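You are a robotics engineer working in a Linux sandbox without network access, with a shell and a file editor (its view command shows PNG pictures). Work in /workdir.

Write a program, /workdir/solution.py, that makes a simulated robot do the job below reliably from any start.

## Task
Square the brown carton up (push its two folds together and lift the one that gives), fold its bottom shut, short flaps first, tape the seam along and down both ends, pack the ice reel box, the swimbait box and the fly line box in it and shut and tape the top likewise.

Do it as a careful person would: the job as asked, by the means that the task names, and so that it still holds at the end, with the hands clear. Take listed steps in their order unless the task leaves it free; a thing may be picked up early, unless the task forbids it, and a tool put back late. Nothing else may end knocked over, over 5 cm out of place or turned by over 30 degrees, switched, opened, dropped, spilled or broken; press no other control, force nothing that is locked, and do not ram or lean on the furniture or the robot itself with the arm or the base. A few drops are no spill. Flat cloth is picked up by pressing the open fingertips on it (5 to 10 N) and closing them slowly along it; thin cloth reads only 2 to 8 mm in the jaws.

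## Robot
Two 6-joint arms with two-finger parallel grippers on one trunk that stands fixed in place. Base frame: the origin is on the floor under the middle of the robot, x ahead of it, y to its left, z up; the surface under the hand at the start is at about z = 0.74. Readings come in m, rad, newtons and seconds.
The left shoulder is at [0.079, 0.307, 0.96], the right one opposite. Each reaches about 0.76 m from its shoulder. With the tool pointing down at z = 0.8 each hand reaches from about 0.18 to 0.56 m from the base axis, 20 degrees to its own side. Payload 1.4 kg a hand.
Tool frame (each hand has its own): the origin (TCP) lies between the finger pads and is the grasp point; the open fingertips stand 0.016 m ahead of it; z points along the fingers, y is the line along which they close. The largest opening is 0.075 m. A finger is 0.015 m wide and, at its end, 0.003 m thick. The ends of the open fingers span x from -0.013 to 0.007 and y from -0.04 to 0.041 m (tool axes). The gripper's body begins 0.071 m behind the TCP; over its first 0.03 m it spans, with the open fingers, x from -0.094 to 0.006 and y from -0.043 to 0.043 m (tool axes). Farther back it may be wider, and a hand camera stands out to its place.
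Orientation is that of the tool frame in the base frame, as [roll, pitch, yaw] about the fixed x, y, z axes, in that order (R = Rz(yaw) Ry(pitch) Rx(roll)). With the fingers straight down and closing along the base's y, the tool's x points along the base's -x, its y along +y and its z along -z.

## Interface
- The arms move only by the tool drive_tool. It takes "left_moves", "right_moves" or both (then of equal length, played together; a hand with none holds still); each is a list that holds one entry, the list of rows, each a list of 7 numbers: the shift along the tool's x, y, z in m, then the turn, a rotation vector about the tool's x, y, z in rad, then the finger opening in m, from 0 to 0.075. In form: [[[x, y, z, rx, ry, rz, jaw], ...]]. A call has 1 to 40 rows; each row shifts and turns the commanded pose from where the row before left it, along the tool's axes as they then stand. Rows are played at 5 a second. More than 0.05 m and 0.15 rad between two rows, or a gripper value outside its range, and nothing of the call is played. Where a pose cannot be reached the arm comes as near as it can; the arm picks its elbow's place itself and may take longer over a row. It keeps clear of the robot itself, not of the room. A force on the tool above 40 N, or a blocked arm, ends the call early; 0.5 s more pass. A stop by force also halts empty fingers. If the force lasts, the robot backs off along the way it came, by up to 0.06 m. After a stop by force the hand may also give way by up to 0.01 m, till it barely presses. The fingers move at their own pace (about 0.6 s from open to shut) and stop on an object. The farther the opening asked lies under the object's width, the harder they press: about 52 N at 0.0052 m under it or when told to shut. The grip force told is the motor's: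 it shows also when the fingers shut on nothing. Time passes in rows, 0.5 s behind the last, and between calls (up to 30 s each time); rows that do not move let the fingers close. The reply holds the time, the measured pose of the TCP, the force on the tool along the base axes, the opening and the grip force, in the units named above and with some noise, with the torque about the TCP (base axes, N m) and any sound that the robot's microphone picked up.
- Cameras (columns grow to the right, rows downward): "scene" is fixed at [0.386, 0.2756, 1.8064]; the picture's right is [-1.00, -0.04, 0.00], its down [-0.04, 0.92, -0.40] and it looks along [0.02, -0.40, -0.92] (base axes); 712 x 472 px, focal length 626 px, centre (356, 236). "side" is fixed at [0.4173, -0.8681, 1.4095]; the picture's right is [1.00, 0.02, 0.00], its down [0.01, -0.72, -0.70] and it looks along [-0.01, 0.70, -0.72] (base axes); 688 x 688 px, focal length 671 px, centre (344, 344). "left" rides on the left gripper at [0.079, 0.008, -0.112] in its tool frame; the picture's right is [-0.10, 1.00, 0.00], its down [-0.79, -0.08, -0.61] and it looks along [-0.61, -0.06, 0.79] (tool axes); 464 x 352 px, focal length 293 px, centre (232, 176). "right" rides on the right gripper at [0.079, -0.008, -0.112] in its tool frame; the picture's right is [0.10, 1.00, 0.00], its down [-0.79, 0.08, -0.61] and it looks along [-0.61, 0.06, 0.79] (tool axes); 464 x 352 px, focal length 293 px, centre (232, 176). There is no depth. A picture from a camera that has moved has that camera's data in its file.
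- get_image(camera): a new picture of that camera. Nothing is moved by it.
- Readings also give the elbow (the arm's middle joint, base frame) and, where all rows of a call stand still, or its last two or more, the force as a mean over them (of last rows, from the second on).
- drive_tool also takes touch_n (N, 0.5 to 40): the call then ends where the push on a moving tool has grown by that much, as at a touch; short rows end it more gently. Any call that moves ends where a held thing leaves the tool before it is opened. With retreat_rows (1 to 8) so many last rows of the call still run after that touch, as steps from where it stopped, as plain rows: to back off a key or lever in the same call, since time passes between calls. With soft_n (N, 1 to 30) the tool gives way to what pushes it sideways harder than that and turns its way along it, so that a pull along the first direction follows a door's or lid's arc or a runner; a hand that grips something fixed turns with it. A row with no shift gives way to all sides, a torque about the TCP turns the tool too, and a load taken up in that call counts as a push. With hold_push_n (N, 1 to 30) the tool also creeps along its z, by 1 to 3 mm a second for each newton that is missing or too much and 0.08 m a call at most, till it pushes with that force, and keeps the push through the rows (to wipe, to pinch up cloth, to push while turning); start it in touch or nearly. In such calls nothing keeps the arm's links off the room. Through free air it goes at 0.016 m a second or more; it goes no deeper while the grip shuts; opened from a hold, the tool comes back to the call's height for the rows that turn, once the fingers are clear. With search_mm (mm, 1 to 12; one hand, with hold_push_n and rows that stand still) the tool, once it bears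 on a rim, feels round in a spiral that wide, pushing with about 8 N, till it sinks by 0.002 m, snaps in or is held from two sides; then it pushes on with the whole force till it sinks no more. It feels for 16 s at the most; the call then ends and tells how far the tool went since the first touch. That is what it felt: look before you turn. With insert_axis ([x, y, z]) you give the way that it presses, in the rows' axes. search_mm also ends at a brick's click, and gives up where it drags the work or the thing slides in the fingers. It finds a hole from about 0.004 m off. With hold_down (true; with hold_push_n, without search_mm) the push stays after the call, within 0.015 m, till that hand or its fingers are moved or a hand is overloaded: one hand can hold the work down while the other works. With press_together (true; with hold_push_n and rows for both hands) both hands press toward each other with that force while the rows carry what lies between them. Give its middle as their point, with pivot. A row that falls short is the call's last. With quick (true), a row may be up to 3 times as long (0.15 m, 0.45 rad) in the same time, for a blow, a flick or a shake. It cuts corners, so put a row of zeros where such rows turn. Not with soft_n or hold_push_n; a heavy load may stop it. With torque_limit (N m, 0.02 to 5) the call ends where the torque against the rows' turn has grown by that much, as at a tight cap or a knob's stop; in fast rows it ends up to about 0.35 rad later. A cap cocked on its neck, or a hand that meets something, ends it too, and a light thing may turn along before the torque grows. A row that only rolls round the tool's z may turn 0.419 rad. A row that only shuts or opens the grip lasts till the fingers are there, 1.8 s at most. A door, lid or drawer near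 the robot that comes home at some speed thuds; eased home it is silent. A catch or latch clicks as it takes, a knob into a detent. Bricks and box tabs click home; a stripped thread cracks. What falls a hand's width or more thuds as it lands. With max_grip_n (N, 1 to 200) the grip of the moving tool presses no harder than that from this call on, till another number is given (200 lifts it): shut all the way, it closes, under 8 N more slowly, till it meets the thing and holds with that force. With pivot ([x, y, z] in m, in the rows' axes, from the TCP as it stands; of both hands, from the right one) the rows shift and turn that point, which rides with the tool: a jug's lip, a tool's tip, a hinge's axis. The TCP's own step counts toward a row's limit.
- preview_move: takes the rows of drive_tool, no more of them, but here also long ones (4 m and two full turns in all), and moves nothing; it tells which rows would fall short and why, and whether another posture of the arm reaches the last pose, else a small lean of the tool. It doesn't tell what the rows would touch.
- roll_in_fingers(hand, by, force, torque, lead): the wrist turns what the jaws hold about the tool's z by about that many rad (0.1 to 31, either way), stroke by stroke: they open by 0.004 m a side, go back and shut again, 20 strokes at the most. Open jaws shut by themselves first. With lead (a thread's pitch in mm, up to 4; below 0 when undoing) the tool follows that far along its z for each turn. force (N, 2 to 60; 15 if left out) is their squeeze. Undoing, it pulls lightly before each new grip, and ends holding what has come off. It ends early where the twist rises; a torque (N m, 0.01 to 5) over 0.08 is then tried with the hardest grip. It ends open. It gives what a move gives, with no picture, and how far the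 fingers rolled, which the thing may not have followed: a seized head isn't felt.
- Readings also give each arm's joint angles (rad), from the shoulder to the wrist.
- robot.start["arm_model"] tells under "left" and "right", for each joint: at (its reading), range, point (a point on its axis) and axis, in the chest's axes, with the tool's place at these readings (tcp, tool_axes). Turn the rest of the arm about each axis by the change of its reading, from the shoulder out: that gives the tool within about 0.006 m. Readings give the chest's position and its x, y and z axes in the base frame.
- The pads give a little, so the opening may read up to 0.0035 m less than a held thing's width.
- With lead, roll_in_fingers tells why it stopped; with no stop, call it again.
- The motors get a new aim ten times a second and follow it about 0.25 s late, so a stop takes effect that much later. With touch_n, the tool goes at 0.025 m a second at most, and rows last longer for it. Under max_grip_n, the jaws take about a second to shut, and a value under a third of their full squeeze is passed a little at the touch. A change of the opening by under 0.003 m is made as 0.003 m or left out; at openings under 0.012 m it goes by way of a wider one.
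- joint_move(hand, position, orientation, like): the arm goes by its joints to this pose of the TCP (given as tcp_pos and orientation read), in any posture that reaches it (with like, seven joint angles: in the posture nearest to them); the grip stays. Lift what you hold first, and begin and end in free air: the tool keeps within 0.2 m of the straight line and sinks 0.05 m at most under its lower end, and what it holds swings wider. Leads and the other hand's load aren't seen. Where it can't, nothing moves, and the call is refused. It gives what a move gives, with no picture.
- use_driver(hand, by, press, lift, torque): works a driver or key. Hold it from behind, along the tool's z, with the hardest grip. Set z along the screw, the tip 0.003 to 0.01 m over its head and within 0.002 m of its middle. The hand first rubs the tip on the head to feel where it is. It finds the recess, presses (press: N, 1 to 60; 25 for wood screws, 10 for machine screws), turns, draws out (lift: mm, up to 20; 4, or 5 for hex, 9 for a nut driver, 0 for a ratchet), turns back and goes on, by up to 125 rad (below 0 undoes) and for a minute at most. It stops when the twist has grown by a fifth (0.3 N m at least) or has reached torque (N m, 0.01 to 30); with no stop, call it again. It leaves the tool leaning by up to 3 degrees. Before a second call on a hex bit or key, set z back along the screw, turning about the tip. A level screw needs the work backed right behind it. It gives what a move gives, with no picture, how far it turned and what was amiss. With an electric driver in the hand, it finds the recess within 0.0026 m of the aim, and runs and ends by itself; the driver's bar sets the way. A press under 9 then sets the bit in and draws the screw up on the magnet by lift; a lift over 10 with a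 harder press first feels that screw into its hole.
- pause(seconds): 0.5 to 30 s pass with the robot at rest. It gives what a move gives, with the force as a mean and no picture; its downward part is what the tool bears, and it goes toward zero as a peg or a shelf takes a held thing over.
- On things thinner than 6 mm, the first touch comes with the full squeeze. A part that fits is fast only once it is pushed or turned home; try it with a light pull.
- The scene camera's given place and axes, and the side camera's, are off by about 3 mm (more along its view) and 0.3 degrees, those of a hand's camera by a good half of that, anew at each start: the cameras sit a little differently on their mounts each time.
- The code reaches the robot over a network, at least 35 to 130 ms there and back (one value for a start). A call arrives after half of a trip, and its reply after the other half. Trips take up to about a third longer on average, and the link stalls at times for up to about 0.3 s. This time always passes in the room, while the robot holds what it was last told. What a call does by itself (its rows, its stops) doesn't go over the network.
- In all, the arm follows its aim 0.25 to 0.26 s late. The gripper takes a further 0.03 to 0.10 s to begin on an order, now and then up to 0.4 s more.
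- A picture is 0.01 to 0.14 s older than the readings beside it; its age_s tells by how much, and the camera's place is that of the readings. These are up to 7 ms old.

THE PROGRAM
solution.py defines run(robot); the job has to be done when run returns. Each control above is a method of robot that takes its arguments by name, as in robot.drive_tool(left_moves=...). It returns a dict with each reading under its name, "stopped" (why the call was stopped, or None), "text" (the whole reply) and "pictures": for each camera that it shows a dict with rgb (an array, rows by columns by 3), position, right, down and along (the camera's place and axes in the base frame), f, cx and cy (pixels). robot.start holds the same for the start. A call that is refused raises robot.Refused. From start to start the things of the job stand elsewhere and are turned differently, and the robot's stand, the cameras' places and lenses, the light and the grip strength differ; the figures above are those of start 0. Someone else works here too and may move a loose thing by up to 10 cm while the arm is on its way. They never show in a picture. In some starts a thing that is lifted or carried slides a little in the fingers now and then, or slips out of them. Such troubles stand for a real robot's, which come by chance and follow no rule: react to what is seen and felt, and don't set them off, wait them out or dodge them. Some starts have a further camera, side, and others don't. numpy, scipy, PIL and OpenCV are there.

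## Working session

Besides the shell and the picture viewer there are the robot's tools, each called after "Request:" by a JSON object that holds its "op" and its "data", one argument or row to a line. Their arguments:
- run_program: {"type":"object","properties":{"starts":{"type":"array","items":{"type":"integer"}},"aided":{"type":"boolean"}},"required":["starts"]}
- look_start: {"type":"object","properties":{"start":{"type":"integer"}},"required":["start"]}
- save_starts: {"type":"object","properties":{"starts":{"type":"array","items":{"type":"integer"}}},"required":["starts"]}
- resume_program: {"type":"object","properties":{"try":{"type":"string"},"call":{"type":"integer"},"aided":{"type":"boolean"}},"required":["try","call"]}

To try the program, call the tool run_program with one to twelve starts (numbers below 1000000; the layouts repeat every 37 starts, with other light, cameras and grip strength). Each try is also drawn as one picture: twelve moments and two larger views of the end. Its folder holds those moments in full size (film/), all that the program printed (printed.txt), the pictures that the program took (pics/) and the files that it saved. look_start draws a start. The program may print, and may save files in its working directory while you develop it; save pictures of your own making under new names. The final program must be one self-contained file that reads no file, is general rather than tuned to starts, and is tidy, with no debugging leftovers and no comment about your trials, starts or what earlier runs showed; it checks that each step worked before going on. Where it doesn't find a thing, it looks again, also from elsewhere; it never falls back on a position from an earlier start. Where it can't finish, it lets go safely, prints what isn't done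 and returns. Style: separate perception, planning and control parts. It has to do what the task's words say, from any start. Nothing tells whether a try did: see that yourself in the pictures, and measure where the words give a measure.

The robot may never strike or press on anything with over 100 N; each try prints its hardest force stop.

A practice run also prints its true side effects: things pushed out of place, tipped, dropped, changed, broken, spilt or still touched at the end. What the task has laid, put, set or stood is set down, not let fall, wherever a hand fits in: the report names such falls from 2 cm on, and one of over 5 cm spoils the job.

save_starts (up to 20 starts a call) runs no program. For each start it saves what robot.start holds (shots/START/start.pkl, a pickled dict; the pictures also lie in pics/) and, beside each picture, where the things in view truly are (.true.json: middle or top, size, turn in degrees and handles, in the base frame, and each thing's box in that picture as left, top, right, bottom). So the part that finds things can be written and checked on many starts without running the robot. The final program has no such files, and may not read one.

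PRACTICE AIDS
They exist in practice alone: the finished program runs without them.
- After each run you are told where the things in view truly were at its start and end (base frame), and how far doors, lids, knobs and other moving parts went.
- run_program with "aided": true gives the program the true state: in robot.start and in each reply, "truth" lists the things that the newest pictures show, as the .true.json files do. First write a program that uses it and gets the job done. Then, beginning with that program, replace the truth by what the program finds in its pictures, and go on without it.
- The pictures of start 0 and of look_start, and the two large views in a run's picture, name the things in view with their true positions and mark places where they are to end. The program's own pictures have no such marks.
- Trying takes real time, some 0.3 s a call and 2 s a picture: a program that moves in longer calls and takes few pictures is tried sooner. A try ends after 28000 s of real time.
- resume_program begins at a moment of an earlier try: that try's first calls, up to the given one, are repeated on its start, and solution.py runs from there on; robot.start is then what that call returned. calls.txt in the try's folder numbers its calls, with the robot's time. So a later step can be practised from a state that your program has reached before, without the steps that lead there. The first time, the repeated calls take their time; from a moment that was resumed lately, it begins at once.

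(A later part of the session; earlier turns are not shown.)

```bash
cd /workdir; ls; ls src dev; wc -l src/*
```

```text
dev
exp
old
pics
runs
shots
solution.py
src
start0
v
dev:
cal1.py
cal2.py
crop.py
dry.py
dry_extra.py
dryrun.py
fake.py
find.py
fitarm.py
fits.py
handview.py
items.py
lab.py
last.sh
lay.pkl
layouts.py
leaf.pkl
leaf.py
maps.py
mk.sh
mont.py
nose.py
pack.py
plan.py
rect.py
roll.py
st1.py
st2.py
st3.py
st4.py
st5.py
st6.py
st7.py
sum.py
sum2.py
t.py
tail.py
tip.py
tip2.py
tip3.py
tip4.py
vis.py
wrap.py

src:
10_geometry.py
20_arm.py
22_shapes.py
25_clearance.py
30_vision.py
32_finding.py
40_scene.py
42_plan_looks.py
43_plan_flat.py
44_plan_flaps.py
45_plan_carry.py
46_plan_items.py
47_plan_gun.py
48_plan_tape.py
49_plan_places.py
60_rig.py
62_lookout.py
70_job.py
   121 src/10_geometry.py
    88 src/20_arm.py
   194 src/22_shapes.py
   107 src/25_clearance.py
   195 src/30_vision.py
   220 src/32_finding.py
   112 src/40_scene.py
    80 src/42_plan_looks.py
   110 src/43_plan_flat.py
    76 src/44_plan_flaps.py
    96 src/45_plan_carry.py
   118 src/46_plan_items.py
    57 src/47_plan_gun.py
   107 src/48_plan_tape.py
    82 src/49_plan_places.py
   157 src/60_rig.py
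   110 src/62_lookout.py
   339 src/70_job.py
  2369 total
```

```bash
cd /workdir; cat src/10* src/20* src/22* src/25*
```

```text
import copy
import functools
import itertools

import cv2
import numpy as np
from scipy import ndimage
from scipy.spatial import ConvexHull
from scipy.spatial.transform import Rotation

# ----------------------------------------------------------------------------------------------
# Geometry: poses are 4 x 4 matrices in the base frame (or stacks of them), lengths in m, angles in rad
# ----------------------------------------------------------------------------------------------

X, Y, Z = np.eye(3)
DEG = np.pi / 180
HANDS = ("left", "right")
SIDE = {"left": 1.0, "right": -1.0}
OTHER = {"left": "right", "right": "left"}


def vec(*values):
    return np.array(values, float)


def unit(v):
    return v / np.linalg.norm(v, axis=-1, keepdims=True)


def dot(a, b):
    return np.sum(a * b, axis=-1)


def cross(a, b):
    return a[..., [1, 2, 0]] * b[..., [2, 0, 1]] - a[..., [2, 0, 1]] * b[..., [1, 2, 0]]


def wrap(angle, period=2 * np.pi):
    return (angle + period / 2) % period - period / 2


def swung(first, second, angle):
    """The direction that lies so far from the first toward the second, which is square to it."""
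    angle = np.asarray(angle)[..., None]
    return np.cos(angle) * first + np.sin(angle) * second


def heading(direction):
    return np.arctan2(direction[..., 1], direction[..., 0])


def rot(rotvec):
    rotvec = np.asarray(rotvec, float)
    if rotvec.ndim == 1:
        return cv2.Rodrigues(rotvec)[0]
    return Rotation.from_rotvec(rotvec.reshape(-1, 3)).as_matrix().reshape(rotvec.shape + (3,))


def rotvec_of(matrix):
    return Rotation.from_matrix(matrix[:3, :3]).as_rotvec()


def pose(position=(0, 0, 0), axes=np.eye(3)):
    result = np.zeros(np.broadcast_shapes(np.shape(position)[:-1], axes.shape[:-2]) + (4, 4))
    result[..., :3, :3], result[..., :3, 3], result[..., 3, 3] = axes, position, 1
    return result


def upright(position, yaw):
    return pose(position, rot(np.asarray(yaw)[..., None] * Z))


def inverse(frame):
    axes = np.swapaxes(frame[..., :3, :3], -1, -2)
    return pose(-dot(axes, frame[..., None, :3, 3]), axes)


def apply(frame, points):
    """One point, or rows of points, carried from a frame (or from each of a stack) into its parent."""
    points = np.asarray(points, float)
    origin = frame[..., :3, 3] if points.ndim == 1 else frame[..., None, :3, 3]
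    return points @ np.swapaxes(frame[..., :3, :3], -1, -2) + origin


def shifted(frame, by):
    return pose(frame[..., :3, 3] + by, frame[..., :3, :3])


def turned(frame, rotvec, about):
    return pose(about, rot(rotvec)) @ shifted(frame, -np.asarray(about))


def between(first, second, share):
    share = np.asarray(share)[..., None]
    turn = rotvec_of(first[:3, :3].T @ second[:3, :3])
    return pose(first[:3, 3] + share * (second[:3, 3] - first[:3, 3]), first[:3, :3] @ rot(share * turn))


def gap(first, second):
    """Distance and angle between two poses."""
    cosine = (np.sum(first[..., :3, :3] * second[..., :3, :3], axis=(-1, -2)) - 1) / 2
    return np.linalg.norm(second[..., :3, 3] - first[..., :3, 3], axis=-1), np.arccos(np.clip(cosine, -1, 1))


def tool_axes(along, toward_camera):
    """Tool orientation with the fingers along one direction and the tool's x nearest to another."""
    y = unit(cross(along, toward_camera))
    z = np.broadcast_to(unit(along), y.shape)
    return np.stack([cross(y, z), y, z], axis=-1)


def placed(point, axes, at):
    """The pose with these axes that brings one of its own points to a place."""
    return pose(at - dot(axes, np.asarray(point)[..., None, :]), axes)


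def grid(*ranges):
    """All combinations of the values, as one flat array for each range."""
    return [values.ravel() for values in np.meshgrid(*ranges, indexing="ij")]


# ----------------------------------------------------------------------------------------------
# The arm's kinematics
# ----------------------------------------------------------------------------------------------

ARM_BASE = {"left": vec(0.06, 0.3, 0.96), "right": vec(0.06, -0.3, 0.96)}
SHOULDER_OFFSET, UPPER_ARM, FOREARM, FOREARM_BEND, WRIST_LINK = 0.02, 0.264, 0.2522, 0.2403, 0.074
WRIST_IN_TOOL = vec(-0.044, 0, -0.1663)
TIP = vec(-0.003, 0, 0.016)
JOINT_LOW = vec(-2.58, -1.535, 0.30, -1.535, -1.535, -2.059)
JOINT_HIGH = vec(2.58, 2.059, 3.054, 1.535, 1.535, 2.059)
SERVO_GIVE = 1 / vec(320, 400, 300, 15, 15, 15)
LINK_GIVE = vec(1.5, 1.7, 0.7, 8, 8, 8) / 1000
LINK_MASSES = vec(1.0, 1.0, 0.35, 0.35, 0.6)


def arm_posture(hand, tool):
    """Joint angles (yaw, shoulder, elbow, wrist pitch, wrist yaw, roll) and the arm's corner points."""
    centre = apply(tool, WRIST_IN_TOOL)
    yaw = heading(centre - ARM_BASE[hand])
    out = swung(X, Y, yaw)
    along = tool[..., :3, 2]
    pitch = np.arctan2(dot(along, out), along[..., 2]) % (2 * np.pi)
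    link, axis = swung(Z, out, pitch), swung(Z, out, pitch - np.pi / 2)
    wrist_yaw = np.arctan2(dot(cross(link, along), axis), dot(link, along))
    roll = np.arctan2(dot(tool[..., :3, 1], axis), -dot(tool[..., :3, 0], axis))
    shoulder = ARM_BASE[hand] + SHOULDER_OFFSET * out
    wrist = centre - WRIST_LINK * link
    span = wrist - shoulder
    cosine = (dot(span, span) - UPPER_ARM ** 2 - FOREARM ** 2) / (2 * UPPER_ARM * FOREARM)
    bend = np.arccos(np.clip(cosine, -1, 1))
    lift = np.arctan2(dot(span, out), span[..., 2]) - np.arctan2(FOREARM * np.sin(bend),
                                                                 UPPER_ARM + FOREARM * np.cos(bend))
    elbow = shoulder + UPPER_ARM * swung(Z, out, lift)
    bend = bend + FOREARM_BEND
    joints = [yaw, lift, bend - 2 * np.maximum(cosine - 1, 0), pitch - lift - bend, wrist_yaw, roll]
    return np.stack(joints, axis=-1), (shoulder, elbow, wrist, centre)


def reach_margin(hand, tool):
    """How far the nearest joint is from its end; below zero where the pose is out of reach."""
    joints = arm_posture(hand, tool)[0]
    return np.minimum(joints - JOINT_LOW, JOINT_HIGH - joints).min(axis=-1)


def arm_forward(hand, joints):
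    """Tool pose for these joint angles, with a point on each joint's axis and the axes."""
    yaw, lift, bend, wrist_pitch, wrist_yaw, roll = np.moveaxis(joints, -1, 0)
    out = swung(X, Y, yaw)
    across = cross(Z, out)
    pitch = lift + bend + wrist_pitch
    link, axis = swung(Z, out, pitch), swung(Z, out, pitch - np.pi / 2)
    shoulder = ARM_BASE[hand] + SHOULDER_OFFSET * out
    elbow = shoulder + UPPER_ARM * swung(Z, out, lift)
    wrist = elbow + FOREARM * swung(Z, out, lift + bend - FOREARM_BEND)
    centre = wrist + WRIST_LINK * link
    along = swung(link, cross(axis, link), wrist_yaw)
    axes = tool_axes(along, swung(-axis, cross(axis, along), roll))
    points = np.stack([shoulder - SHOULDER_OFFSET * out, shoulder, elbow, wrist, centre, centre], axis=-2)
    turns = np.stack([Z + 0 * out, across, across, across, axis, along], axis=-2)
    return placed(WRIST_IN_TOOL, axes, centre), points, turns


def joint_torques(hand, tool, force, point=TIP):
    _, points, turns = arm_forward(hand, arm_posture(hand, tool)[0])
    return dot(cross(turns, apply(tool, point)[..., None, :] - points), np.asarray(force)[..., None, :])


def bent(hand, tool, change):
    """The tool's pose after small changes of the joint angles."""
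    return arm_forward(hand, arm_posture(hand, tool)[0] + change)[0]


def pressing(hand, tool, force, point=TIP):
    """The pose to command so that the soft arm holds the tool here while its point pushes with a force."""
    return bent(hand, tool, joint_torques(hand, tool, force, point) * (SERVO_GIVE + LINK_GIVE))


def sag(hand, tool):
    """How far the arm's own weight bends each joint, unseen by the motors."""
    _, points, turns = arm_forward(hand, arm_posture(hand, tool)[0])
    shoulder, elbow, wrist, centre = np.moveaxis(points, -2, 0)[1:5]
    middles = [(shoulder + elbow) / 2, (elbow + wrist) / 2, 0.3 * wrist + 0.7 * centre, centre,
               apply(tool, (-0.044, 0, -0.09))]
    torques = sum(-9.81 * mass * cross(turns, middle[..., None, :] - points)[..., 2] * (np.arange(6) < link + 2)
                  for link, (mass, middle) in enumerate(zip(LINK_MASSES, middles)))
    return torques * LINK_GIVE


# ----------------------------------------------------------------------------------------------
# Shapes of the things. A carton's frame lies amid its walls, x along the seam, z toward the end at work
# ----------------------------------------------------------------------------------------------

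TABLE = 0.74
BOARD, FLAP = 0.0035, 0.0764
INSIDE = vec(0.22, 0.15)
SIDES = (X, -X, Y, -Y)
SHORTS, LONGS = (0, 1), (2, 3)
SHUT = np.pi / 2
LID = 0.0524
FLAT = 2 * DEG
CARTON, GUN, LEAFLET = "brown carton", "tape gun", "leaflet"
ITEMS = {"ice reel box": ("blue", (0.085, 0.056, 0.04)),
         "fly line box": ("yellow", (0.09, 0.052, 0.035)),
         "swimbait box": ("green", (0.125, 0.045, 0.03))}
HANDLE, ROLL, ROLLER = vec(-0.091, -0.017, 0), vec(0.036, 0.0085, 0), vec(0.1415, -0.0505, 0)
ROLLER_RADIUS, GUN_WEIGHT, GUN_WEIGHT_POINT = 0.012, 4.0, vec(0.02, 0, 0)
GUN_PROPPED = []
CORNERS = np.column_stack(grid(*[[-1, 1]] * 3))


class Block:
    """A box."""

    def __init__(self, frame, size):
        self.frame, self.half = frame, np.asarray(size, float) / 2

    def corners(self):
        return apply(self.frame, CORNERS * self.half)

    def local(self, points):
        return (points - self.frame[:3, 3]) @ self.frame[:3, :3]

    def distance(self, points):
        beyond = np.abs(self.local(points)) - self.half
        outside = np.maximum(beyond, 0)
        return np.sqrt(dot(outside, outside)) + np.minimum(beyond.max(axis=-1), 0)

    def hides(self, eye, points):
        """Whether the box lies between the eye and each point."""
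        start, way = self.local(eye), self.local(points) - self.local(eye) + 1e-12
        first, second = (-self.half - start) / way, (self.half - start) / way
        enters, leaves = np.minimum(first, second).max(axis=-1), np.maximum(first, second).min(axis=-1)
        return (enters < leaves) & (enters < 1) & (leaves > 0)

    def balls(self, pitch=0.04):
        """Balls that fill the box."""
        radius = min(self.half.min(), pitch / 2)
        ticks = [np.linspace(radius - h, h - radius, int(np.ceil(2 * (h - radius) / pitch)) + 1) for h in self.half]
        points = np.column_stack(grid(*ticks))
        return np.column_stack([apply(self.frame, points), np.full(len(points), radius)])

    def rim(self, inset, pitch):
        """Points a little within the box's edges."""
        half = np.maximum(self.half - inset, 0)
        points = np.column_stack(grid(*[np.linspace(-h, h, int(np.ceil(2 * h / pitch)) + 1) for h in half]))
        return apply(self.frame, points[np.isclose(np.abs(points), half).sum(axis=1) >= 2])


def moved(frame, blocks, grown=0.0):
    return [Block(frame @ block.frame, 2 * (block.half + grown)) for block in blocks]


def disc(middle, radius, height, strips=6):
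    size = 2 * radius * np.cos(np.pi / 2 / strips), 2 * radius * np.sin(np.pi / 2 / strips), height
    return [Block(upright(middle, np.pi * k / strips), size) for k in range(strips)]


def crease(side):
    """The middle of the upper crease of the wall that faces this way."""
    return side * (np.append(INSIDE, 0) + BOARD) / 2 + Z * (0.0467 if side[0] else 0.0506)


def span(side):
    return INSIDE[1] if side[0] else INSIDE[0]


def wall(side):
    return Block(pose(crease(side) * (1, 1, 0), np.column_stack([Z, cross(side, Z), side])),
                 (2 * crease(side)[2], span(side), BOARD))


def flap(side, angle, end=1):
    """A flap of the upper (1) or lower (-1) end; its x runs out from the crease and its z faces outward."""
    out, face = swung(end * Z, -side, angle), swung(side, end * Z, angle)
    return Block(pose(crease(side) * (1, 1, end) + out * FLAP / 2, np.column_stack([out, cross(face, out), face])),
                 (FLAP, span(side) - 2 * BOARD, BOARD))


def lying(place, opened):
    """The frame of a carton that lies on a long wall at this place, whose x runs to the fold that lifts."""
    height = BOARD + INSIDE[1] / 2 * np.sin(opened)
    return place @ pose(height * Z + INSIDE[1] / 2 * np.cos(opened) * X, np.column_stack([X, Z, -Y]))


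class Thing:
    """Something on the table: coloured parts to know it by, solid blocks to keep clear of, and its pose."""

    def __init__(self, name, parts, solids):
        self.name, self.parts, self.solids = name, parts, solids
        self.frame = None

    def blocks(self, grown=0.0):
        return [] if self.frame is None else moved(self.frame, self.solids, grown)

    def corners(self):
        return np.vstack([block.corners() for block in self.solids])

    def load(self, grip):
        """The thing as balls in the frame of the tool that holds it so."""
        return np.vstack([block.balls(0.03) for block in moved(inverse(grip), self.solids)])

    def resting(self, frames):
        """These poses, raised or lowered onto the table."""
        return shifted(frames, (TABLE - apply(frames, self.corners())[..., 2].min(axis=-1))[..., None] * Z)


class Carton(Thing):
    """Four walls that may lean, with flaps at both ends; their angles are in the order of SIDES."""

    def __init__(self, lean=FLAT - SHUT, upper=(0, 0, 0, 0), lower=(0, 0, 0, 0), frame=None):
        self.lean, self.upper, self.lower = lean, vec(*upper), vec(*lower)
        hinge = -INSIDE[1] / 2 * Y
        skew = INSIDE[1] * (swung(Y, -X, lean) - Y)
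        self.seats = [shifted(turned(pose(), lean * Z, hinge + side * INSIDE[0] / 2), -skew / 2) if side[0]
                      else pose(skew * side[1] / 2) for side in SIDES]
        solids = [moved(seat, [wall(side), flap(side, high), flap(side, low, -1)])
                  for seat, side, high, low in zip(self.seats, SIDES, upper, lower)]
        super().__init__(CARTON, {"card": sum(solids, [])}, sum(solids, []))
        self.frame = frame

    def changed(self, **changes):
        return Carton(**{"lean": self.lean, "upper": self.upper, "lower": self.lower, "frame": self.frame, **changes})

    def folded(self, flaps, angle):
        return self.changed(upper=np.where(np.isin(range(4), flaps), angle, self.upper))

    def seat(self, index):
        """The frame in which one wall and its flaps lie as they would in a square carton."""
        return self.frame @ self.seats[index]

    def without_flap(self, index):
        return [block for k, block in enumerate(self.blocks()) if k != 3 * index + 1]

    def hull(self):
        low, high = self.corners().min(axis=0), self.corners().max(axis=0)
        return Block(self.frame @ pose((low + high) / 2), high - low)

    def place(self):
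        """Where the lower wall of a lying carton is."""
        return self.frame @ inverse(lying(pose(), self.lean + SHUT))

    def is_flat(self):
        return self.lean < 2 * FLAT - SHUT

    def stands(self):
        return self.frame[2, 2] > 0.7

    def half_turned(self):
        """The same carton, described with its x and y reversed."""
        order = [1, 0, 3, 2]
        return Carton(self.lean, self.upper[order], self.lower[order], self.frame @ pose(axes=rot(np.pi * Z)))

    def rightward(self):
        """The same carton, described with its x toward the robot's right."""
        return self.half_turned() if self.frame[1, 0] > 0 else self

    def other_end(self):
        """The same carton, described with the other end as the one at work."""
        order = [0, 1, 3, 2]
        return Carton(-self.lean, self.lower[order], self.upper[order], self.frame @ pose(axes=rot(np.pi * X)))


def item(name):
    colour, size = ITEMS[name]
    return Thing(name, {colour: [Block(pose(), size)]}, [Block(pose(), size)])


def tape_gun():
    """Its x runs from the handle to the nose; it lies on its steel plate, with z up."""
    handle = Block(pose(HANDLE), (0.125, 0.022, 0.032))
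    nose = Block(pose((0.1215, -0.035, 0)), (0.064, 0.055, 0.058))
    return Thing(GUN, {"red": [handle] + disc(ROLL + 0.0225 * Z, 0.0375, 0.003)},
                 [handle, nose] + disc(ROLL, 0.054, 0.058, strips=3))


def leaflet():
    """A board that leans back from its lower edge, with a stand behind it."""
    up = swung(Z, X, 24 * DEG)
    board = Block(pose(0.1475 * up, np.column_stack([up, Y, cross(up, Y)])), (0.295, 0.42, 0.002))
    return Thing(LEAFLET, {"paper": [board]}, [board, Block(pose((0.145, 0, 0.1)), (0.11, 0.42, 0.2))])


# ----------------------------------------------------------------------------------------------
# The robot's shape and its clearance. Arms are sets of balls, obstacles are blocks
# ----------------------------------------------------------------------------------------------

OPEN = 0.075
FINGER_BALLS = np.array(
    [(x, 0.002, 0.012, 0.004) for x in (-0.009, 0.001)]
    + [(x, 0.003, -0.002, 0.005) for x in (-0.018, -0.008, 0.001)]
    + [(x, 0.005, -0.02, 0.007) for x in (-0.031, -0.016, -0.001)]
    + [(x, 0.008, -0.04, 0.009) for x in (-0.05, -0.027, -0.004)]
    + [(x, 0.011, -0.064, 0.012) for x in (-0.09, -0.062, -0.034, -0.006)])
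PALM_BALLS = np.array(
    [(x, y, -0.083, 0.016) for x in (-0.082, -0.044, -0.008) for y in (-0.03, 0, 0.03)]
    + [(-0.044, 0, -0.11, 0.031), (-0.044, 0, -0.14, 0.031), (-0.085, 0, -0.11, 0.018)]
    + [(x, 0, -0.123, 0.009) for x in (0, 0.02, 0.04, 0.06)] + [(0.085, 0, -0.123, 0.018)])
LINK_RADII = vec(0.036, 0.036, 0.045, 0.04, 0.04, 0.04, 0.04, 0.05, 0.04, 0.04, 0.04, 0.05)
LIMB_ENDS = (15, 30, 39, 42, 47, 49, 55, 59)
FINGERS, PALM, LINKS, UPPER_LINK = slice(0, 30), slice(30, 47), slice(47, 59), slice(55, 59)
TABLE_BLOCK = Block(pose((0.6, 0, TABLE - 0.25)), (1.0, 2.4, 0.5))
TRUNK = [Block(pose((0, 0, 0.83)), (0.32, 0.88, 0.07)), Block(pose((-0.02, 0, 1.3)), (0.09, 0.09, 1.0))]
PLINTHS = [Block(pose(base - 0.06 * Z), (0.09, 0.09, 0.1)) for base in ARM_BASE.values()]


def with_radii(points, radii):
    return np.concatenate([points, np.broadcast_to(radii[:, None], points.shape[:-1] + (1,))], axis=-1)


def moved_balls(frame, balls):
    return with_radii(apply(frame, balls[:, :3]), balls[:, 3])


def arm_balls(hand, tool, opening, load=None):
    """Fingers, palm, links and, last, what the hand carries."""
    finger = FINGER_BALLS + (0, opening / 2, 0, 0)
    joints, (shoulder, elbow, wrist, centre) = arm_posture(hand, tool)
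    motor = centre + 0.035 * swung(Z, swung(X, Y, joints[..., 0]), joints[..., 1:4].sum(axis=-1) - np.pi / 2)
    links = [centre, motor] + [wrist + share * (elbow - wrist) for share in np.linspace(0, 1, 6)]
    links += [elbow + share * (shoulder - elbow) for share in (0.25, 0.5, 0.75, 1)]
    balls = [moved_balls(tool, np.vstack([finger, finger * (1, -1, 1, 1), PALM_BALLS])),
             with_radii(np.stack(links, axis=-2), LINK_RADII)]
    return np.concatenate(balls + ([] if load is None else [moved_balls(tool, load)]), axis=-2)


def clearance(balls, blocks):
    gaps = [(block.distance(balls[..., :3]) - balls[..., 3]).min(axis=-1) for block in blocks]
    return np.min(gaps, axis=0) if gaps else np.ones(balls.shape[:-2])


def spacing(first, second):
    """Smallest gap between two sets of balls."""
    a, b = first[..., :3], second[..., :3]
    squares = dot(a, a)[..., None] + dot(b, b)[..., None, :] - 2 * a @ np.swapaxes(b, -1, -2)
    return (np.sqrt(np.abs(squares)) - first[..., 3, None] - second[..., None, :, 3]).min(axis=(-1, -2))


def own_room(balls):
    """How far an arm and its load stay from the robot's body and from the arm's own upper part."""
    outer = np.delete(balls, np.arange(LINKS.start, LINKS.stop), axis=-2)
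    return np.min([clearance(balls, TRUNK), clearance(outer, PLINTHS) - 0.015,
                   spacing(outer, balls[..., UPPER_LINK, :]) - 0.02], axis=0)


def joint_line(start, end, step=0.04):
    count = int(np.ceil(np.abs((end - start) * (1, 1, 1, 0.6, 0.5, 0.4)).max() / step)) + 1
    return np.linspace(start, end, count + 1)[1:]


def free_path(hand, start, goal, room, wanted=0.025, attempts=1500):
    """Tool poses along a way by the joints that keeps room(tools) over the wanted clearance, or None.

    Close to either end the way may be as tight as that end is.
    """
    ends = [np.clip(arm_posture(hand, tool)[0], JOINT_LOW + 0.02, JOINT_HIGH - 0.02) for tool in (start, goal)]
    tight = [(tool, room(tool) - 0.002) for tool in (start, goal)]

    def is_open(first, second):
        line = joint_line(first, second)
        tools = arm_forward(hand, line)[0]
        need = np.min([least + 0.15 * np.maximum(gap(tools, end)[0] - 0.01, 0) for end, least in tight], axis=0)
        ahead = dot(apply(tools, WRIST_IN_TOOL) - ARM_BASE[hand], swung(X, Y, line[:, 0]))
        return ahead.min() > 0.08 and np.all(room(tools) >= np.minimum(need, wanted))

    random = np.random.default_rng(0)
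    trees = [[[end]] for end in ends]
    way = ends if is_open(*ends) else None
    for attempt in range(attempts):
        if way is not None:
            break
        grown, other = trees[attempt % 2], trees[1 - attempt % 2]
        branch = grown[random.integers(len(grown))]
        step = random.normal(size=6) * (0.5, 0.5, 0.5, 1, 1, 1) - (0, 0.3, 0.2, 0, 0, 0)
        joints = np.clip(branch[-1] + step * random.choice([0.1, 0.3, 0.6]), JOINT_LOW + 0.1, JOINT_HIGH - 0.1)
        if is_open(branch[-1], joints):
            grown.append(branch + [joints])
            for twig in sorted(other, key=lambda b: np.linalg.norm(b[-1] - joints))[:2]:
                if way is None and is_open(joints, twig[-1]):
                    way = (grown[-1] + twig[::-1])[::1 - 2 * (attempt % 2)]
    if way is None:
        return None
    path, here = [], 0
    while here < len(way) - 1:
        there = next(k for k in range(len(way) - 1, here, -1) if k == here + 1 or is_open(way[here], way[k]))
        path += list(arm_forward(hand, joint_line(way[here], way[there]))[0])
        here = there
    return path + [goal]
```

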